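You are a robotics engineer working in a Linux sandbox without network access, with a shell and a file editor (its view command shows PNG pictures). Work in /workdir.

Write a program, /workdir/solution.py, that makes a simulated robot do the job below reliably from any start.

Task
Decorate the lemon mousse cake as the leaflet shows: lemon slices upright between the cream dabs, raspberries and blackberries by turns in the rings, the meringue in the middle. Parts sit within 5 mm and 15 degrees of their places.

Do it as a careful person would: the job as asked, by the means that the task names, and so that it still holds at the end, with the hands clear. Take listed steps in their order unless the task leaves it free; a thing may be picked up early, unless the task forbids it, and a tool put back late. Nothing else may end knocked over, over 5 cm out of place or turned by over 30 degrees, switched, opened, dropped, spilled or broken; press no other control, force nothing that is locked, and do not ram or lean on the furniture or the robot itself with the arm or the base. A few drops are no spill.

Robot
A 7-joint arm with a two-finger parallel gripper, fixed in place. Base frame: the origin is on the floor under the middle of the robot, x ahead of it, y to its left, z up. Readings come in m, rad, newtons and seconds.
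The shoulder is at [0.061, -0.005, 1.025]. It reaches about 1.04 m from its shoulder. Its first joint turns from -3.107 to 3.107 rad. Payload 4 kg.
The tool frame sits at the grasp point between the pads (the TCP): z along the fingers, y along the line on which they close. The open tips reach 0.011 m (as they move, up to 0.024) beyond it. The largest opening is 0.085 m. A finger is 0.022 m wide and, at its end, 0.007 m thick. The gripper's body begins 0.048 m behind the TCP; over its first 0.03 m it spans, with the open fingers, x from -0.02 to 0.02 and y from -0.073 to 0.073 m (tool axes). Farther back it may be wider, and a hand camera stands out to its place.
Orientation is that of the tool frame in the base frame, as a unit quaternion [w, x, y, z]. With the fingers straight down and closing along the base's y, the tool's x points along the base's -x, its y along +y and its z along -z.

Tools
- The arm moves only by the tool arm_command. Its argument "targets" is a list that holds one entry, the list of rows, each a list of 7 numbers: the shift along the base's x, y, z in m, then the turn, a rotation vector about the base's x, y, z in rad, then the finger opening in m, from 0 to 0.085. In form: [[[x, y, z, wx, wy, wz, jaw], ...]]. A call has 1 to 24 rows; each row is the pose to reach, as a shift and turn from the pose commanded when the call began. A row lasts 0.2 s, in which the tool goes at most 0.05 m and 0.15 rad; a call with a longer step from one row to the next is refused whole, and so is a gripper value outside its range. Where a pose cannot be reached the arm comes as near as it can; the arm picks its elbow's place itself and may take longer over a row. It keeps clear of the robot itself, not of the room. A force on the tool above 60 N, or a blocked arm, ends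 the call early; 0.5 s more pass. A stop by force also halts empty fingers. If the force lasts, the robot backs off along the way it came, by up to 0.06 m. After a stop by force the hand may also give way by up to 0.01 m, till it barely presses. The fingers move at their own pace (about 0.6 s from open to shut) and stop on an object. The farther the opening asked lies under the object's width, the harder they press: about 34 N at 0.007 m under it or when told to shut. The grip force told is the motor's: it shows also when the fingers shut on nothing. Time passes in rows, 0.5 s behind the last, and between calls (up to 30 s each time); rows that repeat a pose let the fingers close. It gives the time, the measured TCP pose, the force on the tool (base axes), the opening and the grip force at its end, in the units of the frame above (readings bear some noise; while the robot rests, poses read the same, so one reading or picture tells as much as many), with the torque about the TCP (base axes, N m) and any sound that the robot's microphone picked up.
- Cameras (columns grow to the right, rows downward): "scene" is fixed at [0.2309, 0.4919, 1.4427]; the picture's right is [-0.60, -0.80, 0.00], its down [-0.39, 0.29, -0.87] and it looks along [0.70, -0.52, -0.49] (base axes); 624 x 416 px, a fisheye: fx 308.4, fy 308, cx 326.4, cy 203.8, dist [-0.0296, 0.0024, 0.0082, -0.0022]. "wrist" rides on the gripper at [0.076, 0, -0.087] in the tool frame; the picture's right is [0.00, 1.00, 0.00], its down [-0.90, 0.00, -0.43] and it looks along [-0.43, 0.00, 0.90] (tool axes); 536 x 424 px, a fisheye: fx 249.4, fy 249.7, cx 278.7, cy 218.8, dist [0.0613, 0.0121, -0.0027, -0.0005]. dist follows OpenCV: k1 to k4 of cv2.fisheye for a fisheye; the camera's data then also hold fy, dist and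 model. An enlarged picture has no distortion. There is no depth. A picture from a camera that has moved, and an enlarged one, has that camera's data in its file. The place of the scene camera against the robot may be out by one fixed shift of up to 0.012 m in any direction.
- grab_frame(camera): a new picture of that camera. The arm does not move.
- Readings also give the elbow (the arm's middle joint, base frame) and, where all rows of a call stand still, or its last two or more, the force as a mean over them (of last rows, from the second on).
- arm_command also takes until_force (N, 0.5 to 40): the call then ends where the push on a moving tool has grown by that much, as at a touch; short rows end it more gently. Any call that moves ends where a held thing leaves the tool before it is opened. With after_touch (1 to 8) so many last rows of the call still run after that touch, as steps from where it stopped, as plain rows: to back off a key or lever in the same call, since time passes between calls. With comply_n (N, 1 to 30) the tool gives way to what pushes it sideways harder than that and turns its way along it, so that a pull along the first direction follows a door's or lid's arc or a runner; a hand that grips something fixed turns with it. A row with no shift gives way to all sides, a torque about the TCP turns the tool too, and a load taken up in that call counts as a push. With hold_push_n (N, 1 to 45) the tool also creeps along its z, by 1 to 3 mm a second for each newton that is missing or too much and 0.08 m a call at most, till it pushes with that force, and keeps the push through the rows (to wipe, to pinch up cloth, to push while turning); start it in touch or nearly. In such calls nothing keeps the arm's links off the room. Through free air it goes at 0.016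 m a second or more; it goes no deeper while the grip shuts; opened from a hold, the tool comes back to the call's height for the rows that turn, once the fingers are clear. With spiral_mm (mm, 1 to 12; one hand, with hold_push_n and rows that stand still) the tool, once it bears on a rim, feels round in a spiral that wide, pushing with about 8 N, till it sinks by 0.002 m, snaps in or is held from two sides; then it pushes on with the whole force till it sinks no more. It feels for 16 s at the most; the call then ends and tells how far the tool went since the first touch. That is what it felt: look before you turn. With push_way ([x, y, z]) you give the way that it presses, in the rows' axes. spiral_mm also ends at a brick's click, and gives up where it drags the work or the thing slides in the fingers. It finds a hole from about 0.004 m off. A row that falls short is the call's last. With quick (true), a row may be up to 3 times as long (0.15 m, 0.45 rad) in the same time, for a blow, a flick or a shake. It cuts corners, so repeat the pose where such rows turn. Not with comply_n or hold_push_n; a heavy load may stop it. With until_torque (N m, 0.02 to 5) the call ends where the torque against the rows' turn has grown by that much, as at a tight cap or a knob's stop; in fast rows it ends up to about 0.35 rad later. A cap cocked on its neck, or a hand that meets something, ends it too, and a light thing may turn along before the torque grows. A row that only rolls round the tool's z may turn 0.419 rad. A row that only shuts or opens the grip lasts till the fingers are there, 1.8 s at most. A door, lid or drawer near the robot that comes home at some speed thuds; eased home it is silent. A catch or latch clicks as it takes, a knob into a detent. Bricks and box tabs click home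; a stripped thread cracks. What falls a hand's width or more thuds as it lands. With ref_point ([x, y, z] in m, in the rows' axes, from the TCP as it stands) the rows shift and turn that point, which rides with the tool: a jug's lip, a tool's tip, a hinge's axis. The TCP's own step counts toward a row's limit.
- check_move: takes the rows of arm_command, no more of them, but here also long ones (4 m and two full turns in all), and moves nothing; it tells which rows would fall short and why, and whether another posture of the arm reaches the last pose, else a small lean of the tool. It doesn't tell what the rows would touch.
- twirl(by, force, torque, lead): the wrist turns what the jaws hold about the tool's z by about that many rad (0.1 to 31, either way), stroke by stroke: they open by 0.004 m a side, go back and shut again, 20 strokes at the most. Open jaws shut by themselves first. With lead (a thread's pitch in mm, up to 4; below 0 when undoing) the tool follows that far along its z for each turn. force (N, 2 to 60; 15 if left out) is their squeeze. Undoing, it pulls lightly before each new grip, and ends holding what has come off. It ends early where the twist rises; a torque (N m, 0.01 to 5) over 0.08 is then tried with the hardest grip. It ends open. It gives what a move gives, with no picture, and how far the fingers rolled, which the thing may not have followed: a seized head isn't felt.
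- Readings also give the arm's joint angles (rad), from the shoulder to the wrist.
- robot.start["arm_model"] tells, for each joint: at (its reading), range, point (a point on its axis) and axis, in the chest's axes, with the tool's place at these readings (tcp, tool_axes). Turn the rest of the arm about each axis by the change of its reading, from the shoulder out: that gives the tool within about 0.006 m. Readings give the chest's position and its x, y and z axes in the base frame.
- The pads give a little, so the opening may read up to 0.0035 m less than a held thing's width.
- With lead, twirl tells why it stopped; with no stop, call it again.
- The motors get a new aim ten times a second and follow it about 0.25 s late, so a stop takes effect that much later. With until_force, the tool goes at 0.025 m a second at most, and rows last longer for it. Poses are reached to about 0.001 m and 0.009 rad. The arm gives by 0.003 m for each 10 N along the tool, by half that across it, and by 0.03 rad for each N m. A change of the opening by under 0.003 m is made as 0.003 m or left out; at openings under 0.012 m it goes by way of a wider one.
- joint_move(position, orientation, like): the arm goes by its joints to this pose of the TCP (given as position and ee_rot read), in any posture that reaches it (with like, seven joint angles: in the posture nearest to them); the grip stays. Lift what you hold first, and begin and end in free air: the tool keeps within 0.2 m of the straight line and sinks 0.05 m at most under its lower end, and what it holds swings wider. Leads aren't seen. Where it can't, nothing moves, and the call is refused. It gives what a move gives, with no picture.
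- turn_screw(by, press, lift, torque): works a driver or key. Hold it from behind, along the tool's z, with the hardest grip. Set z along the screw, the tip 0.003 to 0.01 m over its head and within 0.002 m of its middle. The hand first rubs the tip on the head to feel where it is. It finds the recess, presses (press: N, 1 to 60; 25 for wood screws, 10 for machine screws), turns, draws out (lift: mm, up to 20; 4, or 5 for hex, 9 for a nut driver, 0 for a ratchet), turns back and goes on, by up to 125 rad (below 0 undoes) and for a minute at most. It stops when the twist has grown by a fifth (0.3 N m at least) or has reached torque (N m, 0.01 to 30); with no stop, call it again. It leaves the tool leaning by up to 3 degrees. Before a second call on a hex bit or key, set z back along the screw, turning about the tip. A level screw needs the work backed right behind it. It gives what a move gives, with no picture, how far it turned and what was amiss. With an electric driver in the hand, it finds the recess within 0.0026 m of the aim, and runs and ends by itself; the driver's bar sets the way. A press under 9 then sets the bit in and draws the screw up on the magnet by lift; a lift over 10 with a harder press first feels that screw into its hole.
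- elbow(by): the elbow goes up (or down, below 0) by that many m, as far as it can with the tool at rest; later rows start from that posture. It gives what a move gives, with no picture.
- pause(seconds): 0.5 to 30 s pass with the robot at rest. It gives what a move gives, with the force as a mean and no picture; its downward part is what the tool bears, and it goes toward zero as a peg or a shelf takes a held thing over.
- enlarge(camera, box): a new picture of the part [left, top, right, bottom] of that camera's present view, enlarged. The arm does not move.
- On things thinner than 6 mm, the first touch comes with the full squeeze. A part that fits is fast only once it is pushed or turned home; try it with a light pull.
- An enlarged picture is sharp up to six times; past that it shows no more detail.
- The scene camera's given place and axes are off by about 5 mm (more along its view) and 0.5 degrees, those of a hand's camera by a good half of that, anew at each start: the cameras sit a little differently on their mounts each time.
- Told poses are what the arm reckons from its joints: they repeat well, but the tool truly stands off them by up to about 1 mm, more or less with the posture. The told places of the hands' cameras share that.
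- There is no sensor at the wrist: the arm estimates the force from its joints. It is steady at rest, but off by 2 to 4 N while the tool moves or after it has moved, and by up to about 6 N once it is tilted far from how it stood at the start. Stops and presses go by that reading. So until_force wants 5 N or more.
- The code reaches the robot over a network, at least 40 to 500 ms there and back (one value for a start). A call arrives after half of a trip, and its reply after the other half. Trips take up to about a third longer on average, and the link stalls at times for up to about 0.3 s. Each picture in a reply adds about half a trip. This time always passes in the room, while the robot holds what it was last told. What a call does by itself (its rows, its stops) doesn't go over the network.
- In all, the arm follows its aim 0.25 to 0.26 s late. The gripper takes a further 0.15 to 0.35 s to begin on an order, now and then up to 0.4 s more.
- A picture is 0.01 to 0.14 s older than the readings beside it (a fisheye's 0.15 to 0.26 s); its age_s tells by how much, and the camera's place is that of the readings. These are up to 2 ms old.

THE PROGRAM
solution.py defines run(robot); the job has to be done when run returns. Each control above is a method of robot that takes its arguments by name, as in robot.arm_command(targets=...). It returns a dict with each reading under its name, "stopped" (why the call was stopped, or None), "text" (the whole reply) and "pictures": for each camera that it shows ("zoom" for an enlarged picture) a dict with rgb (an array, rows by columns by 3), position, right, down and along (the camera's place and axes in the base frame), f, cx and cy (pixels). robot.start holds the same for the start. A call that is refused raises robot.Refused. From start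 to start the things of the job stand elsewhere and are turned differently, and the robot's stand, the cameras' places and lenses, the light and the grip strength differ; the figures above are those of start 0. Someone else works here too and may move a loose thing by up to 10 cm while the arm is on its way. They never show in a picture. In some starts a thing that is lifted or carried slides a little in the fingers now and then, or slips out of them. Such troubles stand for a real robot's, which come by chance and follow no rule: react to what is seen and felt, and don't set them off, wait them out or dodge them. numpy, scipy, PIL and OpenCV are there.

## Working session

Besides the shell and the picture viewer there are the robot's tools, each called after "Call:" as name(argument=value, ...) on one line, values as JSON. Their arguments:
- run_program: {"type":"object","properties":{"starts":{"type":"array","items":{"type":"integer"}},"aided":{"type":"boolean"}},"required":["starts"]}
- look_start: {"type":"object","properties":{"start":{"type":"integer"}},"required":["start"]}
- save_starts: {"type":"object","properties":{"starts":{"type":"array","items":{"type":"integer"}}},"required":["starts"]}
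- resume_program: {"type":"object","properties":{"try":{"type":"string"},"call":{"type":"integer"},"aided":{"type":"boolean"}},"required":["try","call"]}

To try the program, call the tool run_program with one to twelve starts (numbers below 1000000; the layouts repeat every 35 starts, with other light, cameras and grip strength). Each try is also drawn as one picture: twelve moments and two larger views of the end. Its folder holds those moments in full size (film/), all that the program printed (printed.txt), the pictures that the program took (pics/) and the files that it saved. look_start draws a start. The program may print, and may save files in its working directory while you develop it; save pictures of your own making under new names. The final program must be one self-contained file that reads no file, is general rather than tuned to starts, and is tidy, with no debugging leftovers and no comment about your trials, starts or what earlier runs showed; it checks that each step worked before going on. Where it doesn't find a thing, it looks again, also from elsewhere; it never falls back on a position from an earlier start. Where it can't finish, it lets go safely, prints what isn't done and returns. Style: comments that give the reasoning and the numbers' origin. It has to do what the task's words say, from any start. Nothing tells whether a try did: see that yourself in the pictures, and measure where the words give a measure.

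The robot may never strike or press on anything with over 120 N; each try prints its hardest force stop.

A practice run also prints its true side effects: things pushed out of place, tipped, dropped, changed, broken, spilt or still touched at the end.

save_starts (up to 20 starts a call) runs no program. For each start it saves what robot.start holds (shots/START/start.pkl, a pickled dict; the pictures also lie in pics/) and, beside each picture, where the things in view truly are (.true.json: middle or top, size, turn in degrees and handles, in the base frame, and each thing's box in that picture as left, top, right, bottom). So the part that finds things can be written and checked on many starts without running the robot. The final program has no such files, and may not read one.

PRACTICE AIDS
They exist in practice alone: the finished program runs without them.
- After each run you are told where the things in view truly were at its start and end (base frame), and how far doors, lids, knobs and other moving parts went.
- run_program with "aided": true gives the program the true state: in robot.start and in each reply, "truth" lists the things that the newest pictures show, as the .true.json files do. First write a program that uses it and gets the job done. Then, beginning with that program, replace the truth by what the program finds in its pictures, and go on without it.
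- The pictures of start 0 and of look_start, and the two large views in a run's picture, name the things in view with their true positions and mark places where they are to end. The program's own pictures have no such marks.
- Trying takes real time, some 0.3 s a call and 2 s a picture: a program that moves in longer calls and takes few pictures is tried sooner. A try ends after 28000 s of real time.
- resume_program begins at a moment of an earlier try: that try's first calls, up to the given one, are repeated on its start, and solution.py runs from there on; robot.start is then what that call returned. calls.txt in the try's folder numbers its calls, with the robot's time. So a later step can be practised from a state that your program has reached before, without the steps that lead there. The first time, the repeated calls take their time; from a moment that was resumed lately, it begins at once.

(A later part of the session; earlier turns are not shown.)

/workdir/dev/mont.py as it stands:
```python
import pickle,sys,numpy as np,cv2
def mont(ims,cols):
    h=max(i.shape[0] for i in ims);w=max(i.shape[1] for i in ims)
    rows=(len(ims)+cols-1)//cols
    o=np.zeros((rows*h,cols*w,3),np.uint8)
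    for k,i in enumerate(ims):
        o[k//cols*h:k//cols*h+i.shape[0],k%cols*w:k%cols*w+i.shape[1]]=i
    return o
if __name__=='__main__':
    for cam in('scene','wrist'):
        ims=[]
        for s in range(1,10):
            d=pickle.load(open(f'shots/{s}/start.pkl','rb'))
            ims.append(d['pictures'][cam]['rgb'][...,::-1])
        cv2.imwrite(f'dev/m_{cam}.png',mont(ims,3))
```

```bash
cd /workdir/dev && cat src/70_table.py
```

```text
# ------------------------------------------------------------------ the table

BOARD, RACK = (0.190, 0.110), (0.190, 0.080)
SHELF = 0.008  # the board's top and the floor of the rack's pockets, over the table
CELL = 0.003


def disc(diameter):
    cells = int(diameter / CELL) | 1
    return cv2.getStructuringElement(cv2.MORPH_ELLIPSE, (cells, cells))


def slab(pose, size, grow=0.0):
    """The corners of a board or rack whose frame lies in the middle of its underside."""
    x, y = size[0] / 2 + grow, size[1] / 2 + grow
    return pose(np.array([[a, b, z] for z in (0, SHELF)
                          for a, b in ((x, y), (-x, y), (-x, -y), (x, -y))]))


def fit_slab(view, pose, size):
    """The board or rack moved onto the edges between white and wood that the view shows."""
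    for reach in (0.008, 0.005, 0.003):
        points, normals = hull_outline(view, slab(pose, size), 0.004)
        offsets, fall = find_edges(view, -view.warm, points, normals, reach)
        pose = pose.nudged(robust_step(
            lever_rows(points, normals, pose.p), offsets, view.shows(points) * (fall > 0.1),
            0.001, np.array([0.01, 0.01, 0, 0, 0, 0.1])))
    return pose


class TablePlan:
    """A picture redrawn as a plan of the table top round the cake, its cells sorted by colour."""

    def __init__(self, view, cake):
        self.view, self.z = view, cake.p[2] - CAKE_HEIGHT
        ticks = np.arange(-220, 221) * CELL
        x, y = np.meshgrid(cake.p[0] + ticks, cake.p[1] + ticks)
        self.points = np.dstack([x, y, np.full_like(x, self.z)])
        pixels = view.project(self.points + SHELF / 2 * UP)
        spokes = level(around(36))
        self.cake = self.behind(cake(np.vstack([(PLATE_RADIUS + 0.005) * spokes - 0.068 * UP,
                                                (CAKE_RADIUS + 0.003) * spokes,
                                                0.092 * spokes + 0.025 * UP])))
        seen = (view.sample(view.free, pixels) > 0.99) & ~self.cake
        warm, yellow, purple, light = (view.sample(image, pixels) for image in (
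            view.warm, view.yellow, view.purple, view.log[..., 1].copy()))
        # Most of what lies round the cake is bare wood. The floor is wood too, but far darker.
        bare = seen & (gap(self.points, cake.p) < 0.4) & (warm > 0.2)
        if not bare.any():
            raise Trouble("the table is not in view")
        plain = seen & (light > np.median(light[bare]) - 0.6) & (purple < 0.1)
        self.white = plain & (warm < 0.35 * np.median(warm[bare]))
        self.yellow = seen & (yellow > 0.45)
        self.wood = plain & ~self.white & ~self.yellow

    def cells(self, points):
        return np.int32(np.round((points - self.points[0, 0])[..., :2] / CELL))

    def behind(self, points):
        """The cells that a convex body covers in the picture."""
        mask = np.zeros(self.points.shape[:2], np.uint8)
        shadow = self.view.on_level(self.view.project(points), self.z + SHELF / 2)
        return cv2.fillConvexPoly(mask, cv2.convexHull(self.cells(shadow)), 1) > 0

    def find_slab(self, size):
        """A rectangle of this size that is white within and wood without, on all four sides."""
        signed = np.float32(self.white) - self.wood
        middle = (len(signed) // 2,) * 2
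        best, pose = 0.3, None
        for yaw in around(72)[:36]:
            spin = cv2.getRotationMatrix2D(middle, np.degrees(yaw), 1)
            turned = cv2.warpAffine(signed, spin, signed.shape)
            sides = []
            for axis, across, along in ((1, *size), (0, *size[::-1])):
                window = (3, int(along / CELL))
                band = cv2.blur(turned, window if axis else window[::-1])
                for sign in (1, -1):
                    inner, outer = (sign * round(across / 2 / CELL + k) for k in (-2.5, 2.5))
                    sides.append((np.roll(band, inner, axis) - np.roll(band, outer, axis)) / 2)
            _, score, _, cell = cv2.minMaxLoc(np.min(sides, 0) + 0.1 * (np.mean(sides, 0) - 1))
            if score > best:
                cell = cv2.invertAffineTransform(spin) @ [*cell, 1]
                best, pose = score, Pose(self.points[0, 0] + [*cell * CELL, 0], turn(yaw * UP))
        return pose and fit_slab(self.view, pose, size)

    def find_leaflet(self, taken, shoulder):
        """The two ends of the leaflet's foot: a big white sheet with yellow pictures on it."""
        sheet = cv2.morphologyEx(np.uint8((self.white | self.yellow) & ~taken), cv2.MORPH_CLOSE,
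                                 disc(0.015))
        count, labels = cv2.connectedComponents(cv2.morphologyEx(sheet, cv2.MORPH_OPEN, disc(0.02)))
        white, yellow = (np.bincount(labels[mask], minlength=count) * CELL ** 2
                         for mask in (self.white, self.yellow))
        prints = np.minimum(white / 4, yellow)[1:]
        if count < 2 or prints.max() < 0.002:
            return None
        hull = cv2.convexHull(np.int32(np.argwhere(labels == 1 + prints.argmax())[:, ::-1]))
        u, v = cv2.approxPolyDP(hull, 0.012 / CELL, True)[:, 0].T
        corners = self.points[v, u]
        sides = [(a, b) for a, b in zip(corners, np.roll(corners, 1, 0)) if gap(a, b) > 0.2]
        return min(sides, key=lambda side: gap(np.mean(side, 0), shoulder), default=None)

    def open_top(self, taken):
        """The cells where parts may lie: the wood and all that it surrounds, such as the board."""
        top = cv2.morphologyEx(np.uint8(self.wood | taken), cv2.MORPH_OPEN, disc(0.02))
        labels = cv2.connectedComponents(top)[1]
        top = np.uint8(labels == labels[len(labels) // 2, len(labels) // 2])
        return cv2.morphologyEx(top, cv2.MORPH_CLOSE, disc(0.05)) > 0


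class World:
    """What is known of the things on the table."""

    def __init__(self, cake, shoulder):
        self.cake, self.shoulder = cake, shoulder
        self.board = self.rack = self.leaflet = None
        self.loose = []    # parts not yet placed
        self.placed = {}   # place -> its part, in the cake's frame
        self.spots = np.zeros((0, 3))  # bare table to set a part down on

    @property
    def table(self):
        return self.cake.p[2] - CAKE_HEIGHT

    def track_cake(self, view):
        """Follows the cake in this view; tells whether it was seen."""
        cake = fit_cake(view, self.cake)
        if cake is None or gap(cake.p, self.cake.p) > 0.003:
            found = find_cake(view)
            if found is None or abs(found.p[2] - self.cake.p[2]) > 0.01:
                return False
            # The cake looks the same every 60 degrees: take it to have turned the least.
            yaw = wrap(6 * (heading(found.R[:, 0]) - heading(self.cake.R[:, 0]))) / 6
            cake = Pose(np.r_[found.p[:2], self.cake.p[2]], turn(yaw * UP) @ self.cake.R)
        self.cake = cake
        return True

    def read_table(self, view):
        """Takes the board, the rack and the leaflet from this view; returns the loose parts."""
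        plan = TablePlan(view, self.cake)
        self.board = plan.find_slab(BOARD) or self.board
        self.rack = plan.find_slab(RACK) or self.rack
        taken = plan.cake.copy()
        for pose, size in ((self.board, BOARD), (self.rack, RACK)):
            if pose:
                taken |= plan.behind(slab(pose, size, 0.006))
        self.leaflet = plan.find_leaflet(taken, self.shoulder) or self.leaflet
        top = plan.open_top(taken)
        bare = cv2.erode(np.uint8(plan.wood & top & ~taken), disc(0.08))[::7, ::7]
        spots = plan.points[::7, ::7][bare > 0]

        parts = []
        for kind in (MERINGUE, SLICE, RASPBERRY, BLACKBERRY):
            mask = colour_mask(view, kind)
            if kind is MERINGUE:
                mask = mask & self.board_top(view)
            least, rise = {MERINGUE: (0.015, 0.016), SLICE: (0.006, 0.024)}.get(kind, (0.008, 0.014))
            for patch in blobs(view, mask, plan.points[220, 220], 0, least / 2):
                middle = view.on_level(patch.mean(0), self.table + rise)
                u, v = np.clip(plan.cells(view.on_level(patch.mean(0), plan.z)), 0, len(top) - 1)
                size = np.sqrt(len(patch)) / view.scale(middle)
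                if top[v, u] and not plan.cake[v, u] and size > least and (kind is SLICE or size < 0.045):
                    across = turn(np.pi / 2 * UP) @ (self.rack or self.cake).R
                    parts.append(Part(kind, Pose(middle - kind.middle, across)))
        return parts, spots

    def board_top(self, view):
        """The pixels that show the board's top, less a rim of 3 mm."""
        mask = np.zeros(view.free.shape, np.uint8)
        if self.board:
            corners = slab(self.board, BOARD, -0.003)[4:]
            rim = np.linspace(corners, np.roll(corners, 1, 0), 8)[::-1].swapaxes(0, 1)
            cv2.fillPoly(mask, [np.int32(view.project(rim.reshape(-1, 3)).round())], 1)
        return mask > 0

    def blocks(self, near, but=None):
        """All that the hand must miss near a point, as upright blocks with rounded corners.

        A row holds x, y, heading, half length, half width, rounding and the top's height.
        """
        cake, table = self.cake, self.table
        rows = [(*cake.p[:2], 0, 0, 0, CAKE_RADIUS, cake.p[2]),
                (*cake.p[:2], 0, 0, 0, PLATE_RADIUS, table + 0.014)]
        for middle, radius in RINGS:
            rows.append((*cake(middle)[:2], 0, 0, 0, radius + CREAM_RADIUS, cake.p[2] + 0.006))
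        for way in around(6) + heading(cake.R[:, 0]):  # two rows of dabs, 19 mm apart
            rows.append((*(cake.p + SLOT_ORBIT * level(way))[:2], way, 0.012, 0.010, 0.005,
                         cake.p[2] + DAB_HEIGHT))
        for pose, size, height in ((self.board, BOARD, SHELF), (self.rack, RACK, 2 * SHELF)):
            if pose:
                rows.append((*pose.p[:2], heading(pose.R[:, 0]), size[0] / 2, size[1] / 2, 0,
                             table + height))
        if self.leaflet:  # 0.42 m wide, it leans back by 1 in 2 up to 0.27 m: here a flight of steps
            a, b = self.leaflet
            back = np.cross(UP, unit(b - a))
            back *= np.sign(back @ (a - self.shoulder))
            for front in np.arange(0, 0.13, 0.02):
                rows.append((*((a + b) / 2 + back * (front + 0.2) / 2)[:2], heading(b - a),
                             max(0.42 - gap(a, b) / 2, 0.21), (0.2 - front) / 2, 0.003,
                             table + 2 * front + 0.04))
        for part in self.loose + [part.moved(cake) for part in self.placed.values()]:
            if but is None or gap(part.middle, but.middle) > 0.008:
                top, middle = part.points[:, 2].max(), part.middle
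                if part.kind is SLICE and part.tilt < 0.5:
                    rows.append((*middle[:2], heading(part.pose.R[:, 0]), 0.022, 0, 0.003, top))
                else:
                    rows.append((*middle[:2], 0, 0, 0, gap(part.points, middle).max(), top))
        rows = np.array(rows)
        return rows[gap(rows[:, :2], near[:2]) - np.hypot(rows[:, 3], rows[:, 4]) - rows[:, 5] < 0.3]

    def clearance(self, points, blocks):
        """The least distance from the points to the blocks and the table, up to 30 mm."""
        least = min(points[:, 2].min() - self.table, 0.03)
        for x, y, way, length, width, rounding, top in blocks:
            low = points[points[:, 2] < top + least]
            if len(low):
                dx, dy = low[:, 0] - x, low[:, 1] - y
                u = np.abs(dx * np.cos(way) + dy * np.sin(way)) - length
                v = np.abs(dy * np.cos(way) - dx * np.sin(way)) - width
                out = np.hypot(np.maximum(u, 0), np.maximum(v, 0)) - rounding
                over = low[:, 2] - top
                least = min(least, np.min(np.hypot(np.maximum(out, 0), np.maximum(over, 0))
                                          + np.minimum(np.maximum(out, over), 0)))
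        return least

    def fit_standing(self, planes, guess):
        """The part fitted upright on the table, a shelf or the cake, and its misfit."""
        stood = Pose(guess.middle - guess.kind.middle, turn(heading(guess.pose.R[:, 0]) * UP))
        part, _ = fit_planes(planes, Part(guess.kind, stood), [0.01] * 3, [0, 0, 0.2])
        # Two views tell a height to 2 mm, and the tops are 8 mm apart.
        rise = min((z - part.pose.p[2] for z in (self.table, self.table + SHELF, self.cake.p[2])),
                   key=abs)
        if abs(rise) > 0.004:
            return part, np.inf
        return fit_planes(planes, Part(part.kind, part.pose.shifted(rise * UP)),
                          [0.01, 0.01, 0], [0, 0, 0.2])

    def locate(self, guess, views):
        """The pose of the part near this guess, from its outlines in two views."""
        kind = guess.kind
        if kind is MERINGUE:
            part = guess
            for reach in (0.008, 0.004, 0.002):
                planes = np.vstack([edge_planes(view, part, reach) for view in views])
                part, misfit = fit_planes(planes, part, [0.01] * 3, [0, 0, 0])
        else:
            planes = np.vstack([patch_planes(view, guess) for view in views])
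            part, misfit = search_planes(planes, kind)
        stood, stood_misfit = self.fit_standing(upper(planes, kind), part)
        # A berry's lean is told to 5 degrees. Of a standing slice only the rind has its colour.
        if stood_misfit < (0.0012 if part.tilt < 0.2 else 0.0008 * (kind is SLICE)):
            part, misfit = stood, stood_misfit
        elif kind is not SLICE:  # of its like turns, the one with a level x
            part.pose.R = tilted(part.tilt, heading(part.axis) + np.pi / 2)
        say('locate', kind.name, part.pose.p, 'tilt', round(np.degrees(part.tilt)), 'misfit', misfit * 1e3, stood_misfit * 1e3, len(planes), err(part))  #DBG
        if len(planes) < 30 or misfit > 0.0012:
            raise Trouble(f"what lies there has not the shape of a {kind.name}")
        return part
```

```bash
cd /workdir/dev && cat src/80_plan.py src/90_job.py
```

```text
# ------------------------------------------------------------------ planning

HOVER = 0.04    # the last stretch down to a part or a place, and the first one up from it
DROPS = (0.0015, 0.0025, 0.0035)  # heights to let go from: the arm's own errors reach 1 mm


def cheapest(options):
    """Of (cost, thing) pairs the cheapest."""
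    return min(options, key=lambda option: option[0], default=(np.inf, None))


def backed_off(hand, by):
    """The hand raised in the plane of its pads, so that they slide off a part without a push."""
    closing = hand.R[:, 1]
    return hand.shifted(by * unit(UP - closing[2] * closing))


def spins(kind):
    """The turns about its own axis after which a part is the same to hand and eye."""
    return [Pose(np.zeros(3), turn(way * UP)) for way in around(2 if kind is SLICE else 24)]


def grips(kind):
    """The ways to hold a kind of part, as (cost, the part in the tool frame), cheapest first."""
    tip, options = tip_depth(kind.holds[0]), []
    for pitch in np.radians(np.arange(-126, 127, 6)):
        R = tool_axes(0.0, pitch).T
        for rank, bite in enumerate(kind.bites):
            for along in (0, 0.003, -0.003):
                pose = Pose([along, 0, tip - bite] - kind.waist * R[:, 2], R)
                options.append((0.5 * abs(pitch) + 0.08 * rank ** 2 + 40 * abs(along), Part(kind, pose)))
    return sorted(options, key=lambda option: option[0])


class Planner:
    """Chooses poses of the hand that the arm reaches with ease and that keep clear of things."""

    def __init__(self, arm, camera, world):
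        self.arm, self.camera, self.world = arm, camera, world

    def room(self, hand, opening, blocks):
        return self.world.clearance(hand(hand_points(round(opening, 3))), blocks)

    def viewpoint(self, target, eyes, swings=(0, 0.5, -0.5, 1, -1), back=0.2):
        """A pose with the camera at one of the eyes, which are (cost, point) pairs.

        The target should show about back rad from the tool's axis, towards the fingers: these
        come into the picture at 0.58 rad, and its far border is at -0.43 rad.
        """
        blocks, options = self.world.blocks(target), []
        for cost, eye in eyes:
            sight = target + np.outer(np.linspace(0.055, 0.2, 20), unit(eye - target))
            if self.world.clearance(sight, blocks) < 0.005:
                continue
            for swing in swings:
                for pitch in np.arange(0, 0.7, 0.1):
                    R = tool_axes(heading(eye - self.arm.shoulder) + swing, pitch)
                    x, y, z = (target - eye) @ R
                    hand = Pose(eye - R @ self.camera.mount.p, R)
                    if -0.2 < np.arctan2(-x, z) < 0.48 and abs(np.arctan2(y, z)) < 0.6:
                        options.append((cost + self.arm.strain(hand) + 0.1 * abs(swing)
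                                        + 0.4 * abs(np.arctan2(-x, z) - back)
                                        + 0.4 * abs(np.arctan2(y, z)), hand))
        for cost, hand in sorted(options, key=lambda option: option[0]):
            if cost < np.inf and self.room(hand, self.arm.opening, blocks) > 0.025:
                return hand
        raise Trouble("there is no place to look from")

    def route(self, goal, held=None):
        """The lowest path to goal that keeps 15 mm from all things, or what its ends keep."""
        points = hand_points(round(self.arm.opening, 3))
        if held:
            points = np.vstack([points, held.points])

        def room(hand):
            return self.world.clearance(hand(points), self.world.blocks(hand.p))

        wanted = min(0.015, room(self.arm.aim) - 0.001, room(goal) - 0.001)
        for height in np.arange(min(self.arm.aim.p[2], goal.p[2]), self.world.table + 0.4, 0.02):
            for way in (None, height):
                if all(room(hand) > wanted for hand in self.arm.path(goal, way, step=0.015)):
                    return self.arm.path(goal, way, step=0.03 if held else 0.04)
        raise Trouble("there is no clear way")

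    def best_hand(self, options, opening, blocks, bound=np.inf):
        """Of (cost, hand) pairs for taking or letting go, the best one below bound."""
        rated = []
        for cost, hand in options:
            # A hand that leans over 60 degrees, or 25 sideways, lies on the table with its bulk.
            if cost < bound and hand.R[2, 2] < -0.5 and abs(hand.R[2, 1]) < 0.42:
                rated.append((cost + abs(hand.R[2, 1]) + self.arm.strain(hand), hand))
        best = bound, None
        for cost, hand in sorted(rated, key=lambda option: option[0]):
            if cost >= best[0]:
                break
            # The tips touch a table 0.9 mm later than the model has it, so this leaves 1.4 mm.
            below = self.room(hand, opening, blocks)
            if below > 0.0005 and self.arm.strain(backed_off(hand, HOVER)) < np.inf:
                beside = min(self.room(backed_off(hand, by), opening, blocks)
                             for by in (0.006, HOVER))
                if beside > 0.0015:
                    cost += 50 * max(0, 0.003 - below) + 100 * max(0, 0.006 - beside)
                    best = cheapest([best, (cost, hand)])
        return best if best[1] else (np.inf, None)

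    def set_down(self, held, goals, blocks, bound=np.inf):
        """The best hand for letting the held part go at one of the (cost, pose) goals."""
        return self.best_hand(
            [(cost + 60 * (drop - DROPS[0]), goal.shifted(drop * UP) * held.pose.inverse())
             for cost, goal in goals for drop in DROPS], held.kind.free, blocks, bound)

    def onto_cake(self, held, place, bound=np.inf):
        goal = self.world.cake * place.pose
        return self.set_down(held, [(0, goal * spin) for spin in spins(held.kind)],
                             self.world.blocks(goal.p), bound)

    def onto_table(self, held, near, bound=np.inf):
        """Stands the held part on bare table, or else lays it where it can be stood up next.

        A berry rights itself from up to 40 degrees (its foot's radius over its middle's height).
        """
        shoulder, spots = self.arm.shoulder, self.world.spots
        spots = spots[np.abs(gap(spots, shoulder) - 0.52) < 0.13]
        chosen = []
        for spot in sorted(spots, key=lambda spot: gap(spot, near)):
            if len(chosen) < 4 and all(gap(spot, other) > 0.07 for other in chosen):
                chosen.append(spot)
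        # Tipping it about the closing line this way brings the hand nearer to the plumb line.
        side = -np.sign(held.axis[0]) * held.pose.R[1]
        leans = ((0, 0), (0.15, 0.2), (0.4, 0.4), (3, np.pi / 2))
        best = bound, None
        for spot in chosen:
            goals = []
            for cost, lean in leans if held.kind in (RASPBERRY, BLACKBERRY) else leans[:1]:
                tipped = turn(lean * side)
                foot = spot - (held.kind.body @ tipped.T)[:, 2].min() * UP
                for way in around(12):
                    goal = Pose(foot, turn(way * UP) @ tipped)
                    # One that lies square to the arm's line can be stood up by a turn sideways.
                    askew = abs(goal.R[:, 2] @ unit(spot - shoulder)) * (lean > 1)
                    goals.append((cost + gap(spot, near) + 2 * askew, goal))
            best = cheapest([best, self.set_down(held, goals, self.world.blocks(spot), best[0])])
        return best if best[1] else (np.inf, None)

    def grasp(self, part, place):
        """The hand at the part, and whether the part can go straight from there to its place."""
        blocks = self.world.blocks(part.middle, but=part)
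        best = np.inf, None
        # By way of the table the part can be taken anew, but that is a second chance to drop it.
        for direct, detour in ((True, 0), (False, 0.25))[not part.upright:]:
            for cost, held in grips(part.kind):
                take, hand = self.best_hand(
                    [(detour + cost, part.pose * spin * held.pose.inverse())
                     for spin in spins(part.kind)], part.kind.wide, blocks, best[0])
                if hand:
                    leave, _ = (self.onto_cake(held, place, best[0] - take) if direct
                                else self.onto_table(held, part.middle, best[0] - take))
                    best = cheapest([best, (take + leave, (hand, direct))])
        if best[1] is None:
            raise Trouble(f"the {part.kind.name} cannot be got at")
        say('grasp', best[1][1], 'cost', best[0], 'held', (best[1][0].inverse() * part.pose).p * 1e3, 'lean', np.degrees(angle_between(best[1][0].R[:, 2], -UP)))  #DBG
        return best[1]


# ------------------------------------------------------------------ the job

def places():
    """The parts as they are to stand, in the cake's frame and in the order of the leaflet."""
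    rings = [Pose(middle, np.eye(3)) for middle, _ in RINGS]
    return ([Part(MERINGUE, rings[0])]
            + [Part(SLICE, Pose(SLOT_ORBIT * level(way), turn(way * UP))) for way in around(6)]
            + [Part(RASPBERRY, ring) for ring in rings[1::2]]
            + [Part(BLACKBERRY, ring) for ring in rings[2::2]])


class Job:
    def __init__(self, robot):
        self.arm = Arm(robot)
        self.camera = Camera(robot, self.arm)
        self.world = self.planner = None
        self.places = places()
        self.held = None   # the part in the fingers, in the tool frame
        self.failed = []   # where attempts at a part have come to nothing

    def travel(self, goal, opening=None):
        if opening is not None and not self.held:
            self.arm.opening = opening
        self.arm.follow(self.planner.route(goal, self.held))

    def look_from(self, target, eyes, **options):
        self.travel(self.planner.viewpoint(target, eyes, **options))

    def inward(self, point):
        return level(heading(self.arm.shoulder - point))

    def find_cake(self):
        """Looks round from above, beginning ahead and to the left, where the scene camera is."""
        height = self.arm.shoulder[2] + 0.08
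        for way in (0.6, 0.2, 1.0, -0.2, 1.4):
            goal = Pose(0.5 * level(way) + height * UP, tool_axes(way, 0.3))
            self.arm.follow(self.arm.path(goal, height), OPEN)
            cake = find_cake(self.camera.frame())
            if cake is not None:
                return cake
        raise Trouble("the cake is nowhere to be seen")

    def get_bearings(self):
        """Finds the cake and measures the camera's mount on it."""
        self.world = World(self.find_cake(), self.arm.shoulder)
        self.planner = Planner(self.arm, self.camera, self.world)
        middle, views = self.world.cake.p, []
        for swing in (1.4, -1.4):
            aside = 0.03 * level(heading(-self.inward(middle)) + swing)
            self.look_from(middle, [(0, middle + aside + 0.24 * UP)], swings=[swing], back=0.4)
            _Rec.tag = 'cake'  #DBG
            views.append(self.camera.zoom(middle, 0.13))
        _Rec.tag = 'tips'  #DBG
        fingers = self.camera.zoom(self.arm.pose(np.array([0.005, 0, 0.005])), 0.06)
        first, second = (find_cake(view) for view in views)
        # The told mount puts the two up to 15 mm apart; more means that the cake has been moved.
        if first is None or second is None or gap(first.p, second.p) > 0.02:
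            raise Trouble("the cake is not where it was")
        cake = calibrate(self.camera, first, views, fingers)
        checks = [fit_cake(view, cake) for view in views]
        if any(check is None or gap(check.p, cake.p) > 0.001 for check in checks):
            raise Trouble("the camera's mount could not be measured")
        # The ring nearest to the robot gets a raspberry, as the front one does on the leaflet.
        sixths = round((heading(self.inward(cake.p)) - heading(cake.R[:, 0])) / (np.pi / 3) - 0.5)
        self.world.cake = Pose(cake.p, turn(sixths * np.pi / 3 * UP) @ cake.R)
        say('cake', cake.p, 'mount', (self.camera.mount.p - self.camera.told_mount.p) * 1e3, 'white', self.camera.white)  #DBG
        self.look_from(cake.p, [(0, cake.p + 0.36 * UP)], back=0.45)
        _Rec.tag = 'leaflet'  #DBG
        self.world.read_table(self.camera.frame())

    def survey(self, kind=None):
        """Maps the table from above the cake; if no part of this kind shows, from elsewhere."""
        world = self.world
        for aside, height in ((0, 0.40), (0.2, 0.32), (-0.2, 0.32)):
            inward = self.inward(world.cake.p)
            over = world.cake.p + aside * np.cross(UP, inward)
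            self.look_from(over, [(10 * by, over + by * inward + height * UP)
                                  for by in (0.06, 0.12, 0.18)], back=0.08)
            _Rec.tag = 'survey'  #DBG
            view = self.camera.frame()
            if world.track_cake(view):
                world.loose, world.spots = world.read_table(view)
                say('survey', world.cake.p, [sum(p.kind is k for p in world.loose) for k in (MERINGUE, SLICE, RASPBERRY, BLACKBERRY)], 'board', bool(world.board), 'rack', bool(world.rack), 'leaflet', bool(world.leaflet))  #DBG
                if kind is None or any(part.kind is kind for part in world.loose):
                    return
        raise Trouble(f"no {kind.name if kind else 'cake'} is to be seen")

    def examine(self, guess):
        """Measures a part, and what lies next to it, in two close views 0.11 m apart."""
        world, middle = self.world, guess.middle
        inward = self.inward(middle)
        self.look_from(middle, [(3 * by, middle + by * inward + 0.26 * UP)
                                for by in (0.02, 0.06, 0.10, 0.14)])
        _Rec.tag = 'A ' + guess.kind.name  #DBG
        views = [self.camera.zoom(middle, 0.075)]
        # Seen at 45 degrees to its plane, a slice shows its arc and stays clear of the next one.
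        x, y, _ = guess.pose.R.T * (guess.kind is SLICE)
        self.look_from(middle, [(-0.2 * way @ inward - 2 * abs((way @ x) * (way @ y)),
                                 views[0].eye.p + 0.11 * way) for way in level(around(12))])
        _Rec.tag = 'B ' + guess.kind.name  #DBG
        views.append(self.camera.zoom(middle, 0.075))
        part = world.locate(guess, views)
        for k, other in enumerate(world.loose):
            if other is guess:
                world.loose[k] = part
            elif gap(other.middle, middle) < 0.055:
                with suppress(Trouble):
                    world.loose[k] = world.locate(other, views)
        return part

    def close_on(self, kind):
        """Closes the fingers just so far that the part is felt.

        The fingers stop up to 1 mm off the opening asked, and a berry bursts if they are asked
        to go 1 mm further than it lets them. So each try begins clear of the part.
        """
        for opening in kind.holds:
            if self.arm.opening != kind.near:
                self.arm.jaws(kind.near)
            self.arm.jaws(opening)
            felt = [self.arm.squeeze, *self.arm.squeezes(3)]
            say('close', opening, self.arm.width, felt)  #DBG
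            if np.mean(felt) > 0.5:
                return
        raise Trouble(f"the fingers found no {kind.name}")

    def pick(self, part, hand):
        """Takes the part with this pose of the hand and lifts it."""
        arm, kind = self.arm, part.kind
        self.travel(backed_off(hand, HOVER), kind.wide)
        _Rec.tag = 'hover ' + kind.name  #DBG
        view = self.camera.zoom(part.middle, 0.05)
        planes = edge_planes(view, part, 0.004) if kind is MERINGUE else patch_planes(view, part)
        off = np.abs(plane_offsets(planes, part)[1])
        say('hover', len(planes), np.median(off) * 1e3 if len(off) else None, err(part))  #DBG
        if len(planes) < 6 or np.median(off) > 0.002:
            raise Trouble(f"the {kind.name} has been moved")
        seen = part
        for reach in (0.003, 0.0015) if part.upright else ():
            seen, _ = fit_planes(upper(edge_planes(view, seen, reach), kind), seen,
                                 [0.002, 0.002, 0], [0, 0, 0])
        hand = hand.shifted(seen.pose.p - part.pose.p)
        arm.move(hand, step=0.015)
        self.close_on(kind)
        held = seen.moved(arm.pose.inverse())
        # Closing has brought the part into the middle between the pads.
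        self.held = Part(kind, held.pose.shifted([0, -held.middle[1], 0]))
        say('closed', err(self.held.moved(arm.pose)))  #DBG
        self.world.loose = [p for p in self.world.loose if gap(p.middle, part.middle) > 0.008]
        arm.move(backed_off(hand, HOVER), step=0.015)
        self.check_hold()
        say('lifted', err(self.held.moved(arm.pose)))  #DBG

    def check_hold(self):
        if not self.arm.feels_something():
            raise Trouble(f"the {self.held.kind.name} is no longer in the fingers")

    def let_go(self, hand):
        """Lowers the held part to where it touches, or at most to this pose, and lets it go.

        It may have slid down in the fingers. The arm's push grows by 3 N for each mm, its
        reading wanders by 1 N, and the cake dents from 7 N: so 1 mm steps, and a stop at 2.5 N.
        """
        arm, pushes = self.arm, []
        for height in np.arange(9, -1, -1) * 0.001:
            arm.move(backed_off(hand, height), step=0.015)
            pushes.append(arm.push)
            if arm.push - np.median(pushes) > 2.5:
                break
        say('pushes', np.array(pushes), err(self.held.moved(arm.pose)))  #DBG
        arm.jaws(self.held.kind.free)
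        self.held = None
        arm.move(backed_off(hand, HOVER), step=0.015)

    def put(self, place):
        """Brings the held part to its place, with a fresh look at the cake twice on the way."""
        world, arm = self.world, self.arm
        _, hand = self.planner.onto_cake(self.held, place)
        if hand is None:
            return self.put_aside()
        goal = world.cake.inverse() * hand * self.held.pose
        say('put', goal.p * 1e3, 'heading', np.degrees(wrap(heading(hand.R[:, 0]) - heading(hand.p))))  #DBG
        self.travel(backed_off(hand, HOVER))
        for height in (0.012, 0):
            before = world.cake
            _Rec.tag = 'over%d ' % (height * 1e3) + place.kind.name  #DBG
            if not world.track_cake(self.camera.frame()) or gap(world.cake.p, before.p) > 0.005:
                raise Trouble("the cake has been moved")
            self.check_hold()
            say('over', (world.cake.p - before.p) * 1e3, fit_cake.quality, err(self.held.moved(arm.pose)))  #DBG
            hand = world.cake * goal * self.held.pose.inverse()
            if height:
                arm.move(backed_off(hand, height), step=0.015)
        self.let_go(hand)
        world.placed[place] = place

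    def put_aside(self):
        """Sets the held part down on bare table."""
        _, hand = self.planner.onto_table(self.held, self.arm.pose.p)
        if hand is None:
            raise Trouble("there is no room on the table")
        part = self.held.moved(hand)
        say('aside', part.pose.p, 'tilt', np.degrees(part.tilt))  #DBG
        self.travel(backed_off(hand, HOVER))
        self.let_go(hand)
        self.world.loose.append(part)

    def inspect(self):
        middle = self.world.cake.p
        self.arm.opening = OPEN
        for swing in (0.8, -0.8):
            way = heading(-self.inward(middle)) + swing
            self.look_from(middle, [(0, middle + 0.10 * level(way) + 0.23 * UP)],
                           swings=[0.85 * swing], back=0.4)
            _Rec.tag = 'inspect'  #DBG
            self.world.track_cake(self.camera.zoom(middle, 0.11))
        say('inspect', [err(p.moved(self.world.cake)) for p in list(self.world.placed)[-1:]])  #DBG

    def step(self, place):
        """One attempt to bring a part nearer to its place."""
        world = self.world
        if self.held:
            self.survey()
        else:
            self.survey(place.kind)
            guess = min((part for part in world.loose if part.kind is place.kind), key=lambda part: (
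                sum(gap(part.middle, spot) < 0.02 for spot in self.failed),
                gap(part.middle, self.arm.shoulder)))
            self.failed.append(guess.middle)
            part = self.examine(guess)
            hand, direct = self.planner.grasp(part, place)
            self.pick(part, hand)
            self.failed.pop()
            if not direct:
                return self.put_aside()
        self.put(place)
        self.inspect()

    def back_away(self, kind):
        """Frees the fingers from whatever they were at, unless they hold a part."""
        arm, world = self.arm, self.world
        if not self.held and arm.opening < kind.free:
            arm.jaws(kind.free)
        if self.planner.room(arm.pose, arm.opening, world.blocks(arm.pose.p)) < 0.02:
            arm.move(backed_off(arm.aim, HOVER), step=0.015)

    def run(self):
        for attempt in range(3):
            with suppress(Trouble):
                self.get_bearings()
                break
        for place in self.places:
            for attempt in range(6):
                if place in self.world.placed:
                    break
                say('---', place.kind.name, self.places.index(place), attempt)  #DBG
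                try:
                    self.back_away(place.kind)
                    self.step(place)
                except Trouble as trouble:
                    say('TROUBLE', trouble)  #DBG
                    if self.held and not self.arm.feels_something():
                        self.held = None
                        self.camera.frame(); say([t for t in _Rec.truth if place.kind.name in t['name']], self.arm.pose.p)  #DBG
        self.survey()
        report(self)  #DBG


def run(robot):
    Job(robot).run()
```

```bash
cd /workdir/dev && cat harness.py lib.py x_drop.py score.py; ls ../runs | tail -30
```

```text
# ---- development harness (never part of the final file)
import pickle as _pk, time as _time, traceback as _tb
_LOG = []; _OUT = []
def say(*a):
    _OUT.append('[%s %.0f] ' % (_Rec.n, _Rec.clock) + ' '.join(str(np.round(x, 4)) if isinstance(x, (np.ndarray, float)) else str(x) for x in a))
def err(part):
    """estimate minus truth of the part's centre, mm, and the true tilt"""
    T = [t for t in (_Rec.truth or []) if part.kind.name in t['name'] and 'rack' not in t['name']]
    if not T: return '-'
    H = {'meringue': .032, 'lemon slice': .025, 'raspberry': .021, 'blackberry': .025}[part.kind.name]
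    c = part.pose(H / 2 * UP); t = min(T, key=lambda t: np.linalg.norm(t['centre'] - c))
    return 'err %s t%s' % (np.round((c - t['centre']) * 1e3, 1), t['tilt'])
def report(job):
    for p in job.places: say('final', p.kind.name, p in job.world.placed, err(p.moved(job.world.cake)))
class _Rec:
    n = 0; clock = 0; tag = ''; truth = {}
    def __init__(s, r):
        s._r = r; s.start = r.start; s.Refused = r.Refused
        _LOG.append(dict(call='start', n=0, reply={k: v for k, v in r.start.items()}))
    def __getattr__(s, name):
        f = getattr(s._r, name)
        def g(**kw):
            r = f(**kw); _Rec.n += 1; _Rec.clock = r.get('clock', _Rec.clock)
            if r.get('truth') is not None: _Rec.truth = r['truth']
            rr = dict(r)
            if rr.get('pictures'):
                rr['pictures'] = {k: {a: b for a, b in v.items() if a != 'rgb'} for k, v in r['pictures'].items()}
            _LOG.append(dict(call=name, n=_Rec.n, kw=kw, reply=rr, tag=_Rec.tag))
            return r
        return g
_main = run
def run(robot):
    try: _main(_Rec(robot))
    except Exception: say(_tb.format_exc()); print(_tb.format_exc()[-600:])
    finally:
        _pk.dump(_LOG, open('log.pkl', 'wb')); open('out.txt', 'w').write('\n'.join(_OUT) + '\n')
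import glob, pickle, os, sys
import numpy as np, cv2
_src=''.join(open(f).read() for f in sorted(glob.glob('/workdir/dev/src/*.py')))
_h=open('/workdir/dev/harness.py').read(); open('/workdir/dev/_core.py','w').write(_src+_h[:_h.index('_main = run')])
sys.path.insert(0,'/workdir/dev')
from _core import *
import _core
from mont import mont
np.set_printoptions(precision=4,suppress=True,linewidth=170)
class Fake:
    Refused=Exception
def load(run,tag=None):
    L=pickle.load(open(f'/workdir/runs/{run}/log.pkl','rb'))
    r=Fake(); r.start=L[0]['reply']; arm=Arm(r); cam=Camera(r,arm); V=[]
    files=iter(sorted((f for f in glob.glob(f'/workdir/runs/{run}/pics/*.png') if not os.path.basename(f).startswith('000')),key=lambda f:int(os.path.basename(f).split('_')[0])))
    for e in L[1:]:
        rep=e['reply']
        if 'grip_width' in rep: arm.read(rep)
        for k,p in (rep.get('pictures') or {}).items():
            f=next(files,None)
            if f is None or tag and not e['tag'].startswith(tag): continue
            p=dict(p); p['rgb']=cv2.imread(f)[...,::-1]
            v=cam.view(p); v.tag=e['tag']; v.truth=rep.get('truth'); v.n=e['n']; v.run=run; v.file=f; v.armpose=arm.pose; V.append(v)
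    return cam,V
def bgr(v): return np.ascontiguousarray(v.rgb[...,::-1]).astype(np.uint8)
def show(ims,cols,f=1.0,out='/workdir/dev/a.png'):
    m=mont(ims,cols); cv2.imwrite(out,cv2.resize(m,None,fx=f,fy=f,interpolation=cv2.INTER_AREA))
def dots(im,px,c=(0,0,255),r=1):
    for p in np.reshape(px,(-1,2)):
        if np.all(np.abs(p)<5000): cv2.circle(im,tuple(np.int32(np.round(p*16))),r*16,c,-1,cv2.LINE_AA,4)
    return im
def thing(v,name): return [t for t in v.truth if name in t['name']]
def old(run,kind='fisheye'):
    L=pickle.load(open(f'/workdir/runs/{run}/log.pkl','rb'))
    r=Fake(); r.start=pickle.load(open('/workdir/shots/0/start.pkl','rb')); arm=Arm(r); cam=Camera(r,arm); V=[]
    for e in L:
        if (e['pic'].get('model')=='fisheye')==(kind=='fisheye'):
            v=View(e['pic'],cam,e['w']); v.truth=e['truth']; v.run=run; V.append(v)
    return cam,V
def ready(run):
    cam,V=load(run); C=[v for v in V if v.tag=='cake']; T=[v for v in V if v.tag=='tips'][1]
    cake=calibrate(cam,find_cake(V[0]),C[1:3],T)
    for v in V:
        for k in('log','yellow','warm','purple','free'): v.__dict__.pop(k,None)
    return cam,V,cake
def jet(x,a,b): return cv2.applyColorMap(np.uint8(np.clip((x-a)*255/(b-a),0,255)),cv2.COLORMAP_JET)

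def job_views(run,tags=None):
    """views of a job run, with the camera calibrated as the job did"""
    L=pickle.load(open(f'/workdir/runs/{run}/log.pkl','rb'))
    r=Fake(); r.start=L[0]['reply']; arm=Arm(r); cam=Camera(r,arm); V=[]
    files=iter(sorted((f for f in glob.glob(f'/workdir/runs/{run}/pics/*.png') if not os.path.basename(f).startswith('000')),key=lambda f:int(os.path.basename(f).split('_')[0])))
    for e in L[1:]:
        rep=e['reply']
        if 'grip_width' in rep: arm.read(rep)
        for k,p in (rep.get('pictures') or {}).items():
            f=next(files,None); keep=f and (not tags or e['tag'].startswith(tuple(tags)+('cake','tips')))
            p=dict(p); p['rgb']=cv2.imread(f)[...,::-1] if keep else np.zeros((2,2,3))
            v=cam.view(p)
            if keep: v.tag=e['tag']; v.truth=rep.get('truth'); v.n=e['n']; v.run=run; v.file=f; v.armpose=arm.pose; v.dbg=e.get('dbg'); V.append(v)
    C=[v for v in V if v.tag=='cake'][-2:]; T=[v for v in V if v.tag=='tips'][-1]
    cake=calibrate(cam,find_cake(C[0]),C,T)
    return cam,[v for v in V if v.tag not in('cake','tips')],cake
def crop(v,p,r,size=260,im=None):
    im=bgr(v) if im is None else im; u=v.project(p); k=size/2/(r*v.scale(p))
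    return cv2.warpAffine(im,np.array([[k,0,size/2-k*u[0]],[0,k,size/2-k*u[1]]]),(size,size),flags=cv2.INTER_AREA)
def run(robot):
    """places the meringue or drops it, then drops parts at various points of their routes and photographs them"""
    job=Job(robot); job.get_bearings(); w=job.world; arm=job.arm
    rng=np.random.default_rng(int(abs(arm.shoulder[0])*1e6)+int(w.cake.p[0]*1e3))
    for k,place in enumerate(job.places[:9]):
        try:
            job.survey(place.kind); T=[t for t in _Rec.truth if place.kind.name in t['name'] and 'rack' not in t['name'] and t['tilt']<2]
            G=[p for p in w.loose if p.kind is place.kind and (place.kind is not SLICE or gap(p.middle,w.rack.p)<0.09) and any(gap(p.middle,np.array(t['centre']))<.01 for t in T)]
            part=job.examine(min(G,key=lambda p:gap(p.middle,arm.shoulder))); hand,direct=job.planner.grasp(part,place); job.pick(part,hand)
            _,hand=job.planner.onto_cake(job.held,place); path=job.planner.route(backed_off(hand,HOVER),job.held)
            near=[i for i,q in enumerate(path) if gap(q.p,w.cake.p)<0.1]
            n=rng.choice(near) if k%2 else rng.integers(1,near[0]+1)
            rows=[[*(q.p-arm.aim.p),*rotvec(q.R@arm.aim.R.T),arm.opening if i<n-1 else arm.opening+0.012] for i,q in enumerate((path+path[-1:]*3)[:n+4][:24])]
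            r=robot.arm_command(targets=[[[float(v) for v in x] for x in rows]]); arm.read(r); arm.aim=arm.pose; arm.opening+=0.012; job.held=None
            before=[t['centre'] for t in T]
            job.survey(); T=[t for t in _Rec.truth if place.kind.name in t['name'] and 'rack' not in t['name']]
            say('DROP',place.kind.name,n,len(path),[(t['centre'],t['tilt'],round(float(gap(np.array(t['centre']),w.cake.p)),3)) for t in T if t['centre'] not in before and t['centre'] not in globals().setdefault('_seen',[])])
            new=[t for t in T if t['centre'] not in before and t['centre'] not in _seen]; _seen.extend(t['centre'] for t in T)
            job.inspect()
            for t in new[:1]:
                g=Part(place.kind,Pose(t['centre']-place.kind.middle,np.eye(3))); w.loose.append(g)
                with suppress(Trouble): job.examine(g)
        except Exception as e:
            say('TROUBLE',repr(e)); job.held=None
            with suppress(Trouble): job.back_away(place.kind)
    job.survey()
"""score.py PREFIX : judges aided runs by the truth in their logs"""
import sys,glob,pickle,re,numpy as np
def judge(T):
    cake=[t for t in T if 'mousse cake' in t['name']]
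    if not cake: return 'no cake in truth'
    c=np.array(cake[0]['centre']); yaw=np.radians(cake[0]['yaw']); out=[]; ok=True; par={}
    for name,z in(('meringue',.834),('lemon slice',.8305),('raspberry',.8285),('blackberry',.8305)):
        P=[t for t in T if name in t['name'] and 'rack' not in t['name']]; e=[]; used=set()
        for t in P:
            d=np.array(t['centre'])-c; a=np.arctan2(d[1],d[0])-yaw
            off=0 if name=='lemon slice' else np.pi/6; k=round((a-off)/(np.pi/3)); w=yaw+off+k*np.pi/3
            r={'meringue':0,'lemon slice':.067}.get(name,.076); g=np.r_[c[:2]+r*np.array([np.cos(w),np.sin(w)]),z]
            m=np.linalg.norm(t['centre']-g)*1e3; tw=abs((t['yaw']-np.degrees(w)+90)%180-90) if name=='lemon slice' else 0
            e.append('%.1f'%m+('/t%d'%t['tilt'] if t.get('tilt') else '')+('/y%d'%tw if tw>3 else '')); used.add(k%6); par.setdefault(name,set()).add(k%2)
            ok&=m<5 and t.get('tilt',0)<15 and tw<15
        ok&=len(used)=={'meringue':1,'lemon slice':6}.get(name,3); out.append(name[0]+' '+' '.join(e))
    ok&=len(par.get('raspberry',()))==1 and len(par.get('blackberry',()))==1 and par['raspberry']!=par['blackberry']
    return ('OK  ' if ok else 'FAIL')+' '+' | '.join(out)
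if __name__=='__main__':
  for r in sorted(sum([glob.glob(f'/workdir/runs/{p}*') for p in sys.argv[1:]],[])):
    L=pickle.load(open(r+'/log.pkl','rb')); T=[e['reply']['truth'] for e in L if e['reply'].get('truth')]
    print(r[14:],judge(T[-1]) if T else '')
    for l in open(r+'/out.txt'):
        if 'TROUBLE' in l or 'Error' in l or 'NOT' in l: print('     ',l.strip()[:110])
009_start7
009_start8
009_start9
010_start10
010_start2
011_start1
011_start2
011_start41
011_start9
012_start0
012_start17
012_start23
012_start25
013_start0
014_start0
014_start1
014_start17
014_start4
015_start0
015_start1
016_start10
016_start17
016_start2
016_start25
016_start4
016_start9
017_start11
017_start5
017_start6
017_start8
```

```bash
cd /workdir && cat runs/017_start8/printed.txt | tail -30; cat runs/017_start8/calls.txt; cat runs/017_start5/out.txt | cut -c1-220 | head -80
```

```text
 in look_from
    self.travel(self.planner.viewpoint(target, eyes, **options))
    ~~~~~~~~~~~^^^^^^^^^^^^^^^^^^^^^^^^^^^^^^^^^^^^^^^^^^^^^^^^^
  File "solution.py", line 1209, in travel
    self.arm.follow(self.planner.route(goal, self.held))
    ~~~~~~~~~~~~~~~^^^^^^^^^^^^^^^^^^^^^^^^^^^^^^^^^^^^^
  File "solution.py", line 232, in follow
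    self.command(batch + batch[-1:] * 2)
    ~~~~~~~~~~~~^^^^^^^^^^^^^^^^^^^^^^^^
  File "solution.py", line 222, in command
    raise Trouble(f"a move ended early: {reply['stopped'] or 'out of reach'}")
<run_path>.Trouble: a move ended early: out of reach

1 5.5 s arm_command
2 7.0 s arm_command
3 7.3 s grab_frame
4 9.9 s arm_command
[9 21] cake [0.5428 0.2375 0.8185] mount [-0.5569 -1.9844  2.1619] white [1.0106 1.02   0.9694]
[13 28] survey [0.5428 0.2381 0.8185] [1, 6, 3, 3] board True rack True leaflet True
[17 34] locate meringue [0.7331 0.0338 0.7485] tilt 0 misfit 0.6475 0.6475 99 err [0.1 0.8 0.5] t0
[17 34] locate blackberry [0.7071 0.0839 0.7485] tilt 0 misfit 0.2365 0.2365 64 err [ 0.1  0.9 -0. ] t0
[17 34] grasp True cost 0.0216 held [ 0.      0.     30.2592] lean 0.0
[19 38] hover 47 0.5565 err [0.1 0.8 0.5] t0
[25 46] close 0.0298 0.0308 [0.5, 1.3, 0.7, 1.3]
[25 46] closed err [ 0.4 -0.   0.5] t0
[26 48] lifted err [0.4 0.2 0.7] t0
[29 56] survey [0.5427 0.2378 0.8185] [0, 6, 3, 3] board True rack True leaflet True
[29 56] DROP meringue 8 12 [([0.63, 0.141, 0.754], 141, 0.13)]
[33 64] inspect []
[37 70] locate meringue [0.6264 0.1377 0.7541] tilt 0 misfit 0.7004 inf 95 err [-3.6 -3.3 16.1] t141
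[39 74] survey [0.5425 0.2377 0.8185] [0, 6, 3, 3] board True rack True leaflet True
[43 82] locate lemon slice [0.3527 0.3673 0.7485] tilt 0 misfit 0.641 0.641 64 err [0.7 0.3 1. ] t0
[43 82] locate lemon slice [0.3361 0.3936 0.7485] tilt 0 misfit 0.5634 0.5634 64 err [0.1 0.6 1. ] t0
[43 82] grasp True cost 0.053 held [ 0.      0.     38.3994] lean 0.0
[45 85] hover 32 0.9326 err [0.7 0.3 1. ] t0
[50 97] close 0.0046 0.0048 [0.5, 0.4, 1.1, 0.9]
[50 97] closed err [-0.7 -0.6  1. ] t0
[51 99] lifted err [-1.   0.   0.6] t0
[54 105] survey [0.5425 0.2374 0.8185] [0, 5, 3, 3] board True rack True leaflet True
[54 105] DROP lemon slice 7 8 [([0.462, 0.23, 0.83], 58, 0.081)]
[58 112] inspect []
[64 120] survey [0.5424 0.2377 0.8185] [0, 5, 3, 3] board True rack True leaflet True
[68 128] locate lemon slice [0.336  0.3937 0.7485] tilt 0 misfit 0.5885 0.5885 64 err [0.  0.7 1. ] t0
[68 128] locate lemon slice [0.3194 0.4199 0.7485] tilt 0 misfit 0.4184 0.4184 64 err [0.4 0.9 1. ] t0
[68 128] grasp True cost 0.0683 held [ 0.      0.     38.3994] lean 0.0
[70 130] hover 32 0.899 err [0.  0.7 1. ] t0
[75 138] close 0.0046 0.0048 [2.5, 2.2, 2.6, 2.6]
[75 138] closed err [ 0.4  0.4 -0. ] t1
[76 140] lifted err [-0.3  0.3  0.5] t0
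[79 145] survey [0.5427 0.2377 0.8185] [0, 4, 3, 3] board True rack True leaflet True
[79 145] DROP lemon slice 6 11 [([0.441, 0.272, 0.768], 0, 0.107)]
[83 153] inspect []
[89 162] survey [0.5424 0.2378 0.8185] [0, 4, 3, 3] board True rack True leaflet True
[93 169] locate lemon slice [0.3196 0.4199 0.7485] tilt 0 misfit 0.5232 0.5232 64 err [0.6 0.9 1. ] t0
[93 169] grasp True cost 0.0809 held [ 0.      0.     38.3994] lean 0.0
[95 173] hover 32 0.761 err [0.6 0.9 1. ] t0
[100 180] close 0.0046 0.0048 [2.5, 2.7, 2.2, 2.6]
[100 180] closed err [-0.7  0.3 -0. ] t0
[101 182] lifted err [-0.7 -0.3  0.5] t0
[104 190] survey [0.5423 0.2378 0.8185] [0, 3, 3, 3] board True rack True leaflet True
[104 190] DROP lemon slice 12 14 [([0.555, 0.239, 0.825], 83, 0.013)]
[108 198] inspect []
[112 203] locate lemon slice [0.462  0.1878 1.0169] tilt 50 misfit 1.174 inf 27 err [  8.7 -38.3 195. ] t58
[114 206] survey [0.5421 0.2374 0.8185] [0, 3, 3, 3] board True rack True leaflet True
[118 212] locate lemon slice [0.3032 0.4463 0.7485] tilt 0 misfit 0.3334 0.3334 64 err [0.2 0.3 1. ] t0
[118 212] locate lemon slice [0.2867 0.4725 0.7485] tilt 0 misfit 0.544 0.544 64 err [0.7 0.5 1. ] t0
[118 212] grasp True cost 0.0409 held [ 0.      0.     38.3994] lean 0.0
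[120 214] hover 32 1.0436 err [0.2 0.3 1. ] t0
[125 222] close 0.0046 0.0048 [2.3, 2.1, 2.5, 2.5]
[125 222] closed err [-1.  -0.8  1. ] t0
[126 224] lifted err [-0.9 -0.1 -0.1] t0
[129 230] survey [0.5427 0.2377 0.8185] [0, 4, 3, 3] board True rack True leaflet True
[129 230] DROP lemon slice 5 14 [([0.423, 0.362, 0.742], 90, 0.173)]
[133 237] inspect []
[137 244] locate lemon slice [0.4147 0.3712 0.7445] tilt 87 misfit 1.0025 1.5275 64 err [-0.5 -0.6  3.1] t90
[137 244] locate lemon slice [0.4149 0.3706 0.7457] tilt 89 misfit 1.0575 1.5213 64 err [-0.3 -1.2  3.8] t90
[137 244] locate lemon slice [0.4151 0.3707 0.7443] tilt 82 misfit 1.0502 1.5528 64 err [-0.3 -1.   4. ] t90
[139 248] survey [0.5422 0.2376 0.8185] [0, 4, 3, 3] board True rack True leaflet True
[143 256] locate lemon slice [0.2865 0.4723 0.7485] tilt 0 misfit 0.5502 0.5502 64 err [0.5 0.3 1. ] t0
[143 256] locate lemon slice [0.2701 0.4985 0.7485] tilt 0 misfit 0.5829 0.5829 64 err [0.1 0.5 1. ] t0
[143 256] grasp True cost 0.0785 held [ 0.      0.     38.3994] lean 0.0
[145 260] hover 32 0.7225 err [0.5 0.3 1. ] t0
[150 267] close 0.0046 0.0052 [0.1, 0.2, 0.0, 0.1]
[155 274] close 0.0046 0.0048 [1.4, 1.4, 1.6, 1.0]
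[155 274] closed err [-0.3 -0.4  1. ] t0
[156 276] lifted err [-0.6 -0.8  0.1] t0
[159 282] survey [0.5424 0.2375 0.8185] [0, 2, 3, 3] board True rack True leaflet True
[159 282] DROP lemon slice 11 12 [([0.552, 0.308, 0.841], 0, 0.071)]
[163 290] inspect []
[169 298] survey [0.5423 0.2376 0.8185] [0, 3, 3, 3] board True rack True leaflet True
[173 305] locate lemon slice [0.27   0.4988 0.7485] tilt 0 misfit 0.6098 0.6098 64 err [-0.   0.8  1. ] t0
[173 305] grasp True cost 0.1 held [ 0.      0.     38.3994] lean 0.0
[175 308] hover 32 0.6534 err [-0.   0.8  1. ] t0
[180 315] close 0.0046 0.0048 [1.7, 2.4, 2.7, 2.1]
[180 315] closed err [-0.2  0.2 -0. ] t0
[181 317] lifted err [-0.4  0.6  0.8] t0
[184 323] survey [0.5424 0.2375 0.8185] [0, 4, 3, 3] board True rack True leaflet True
```

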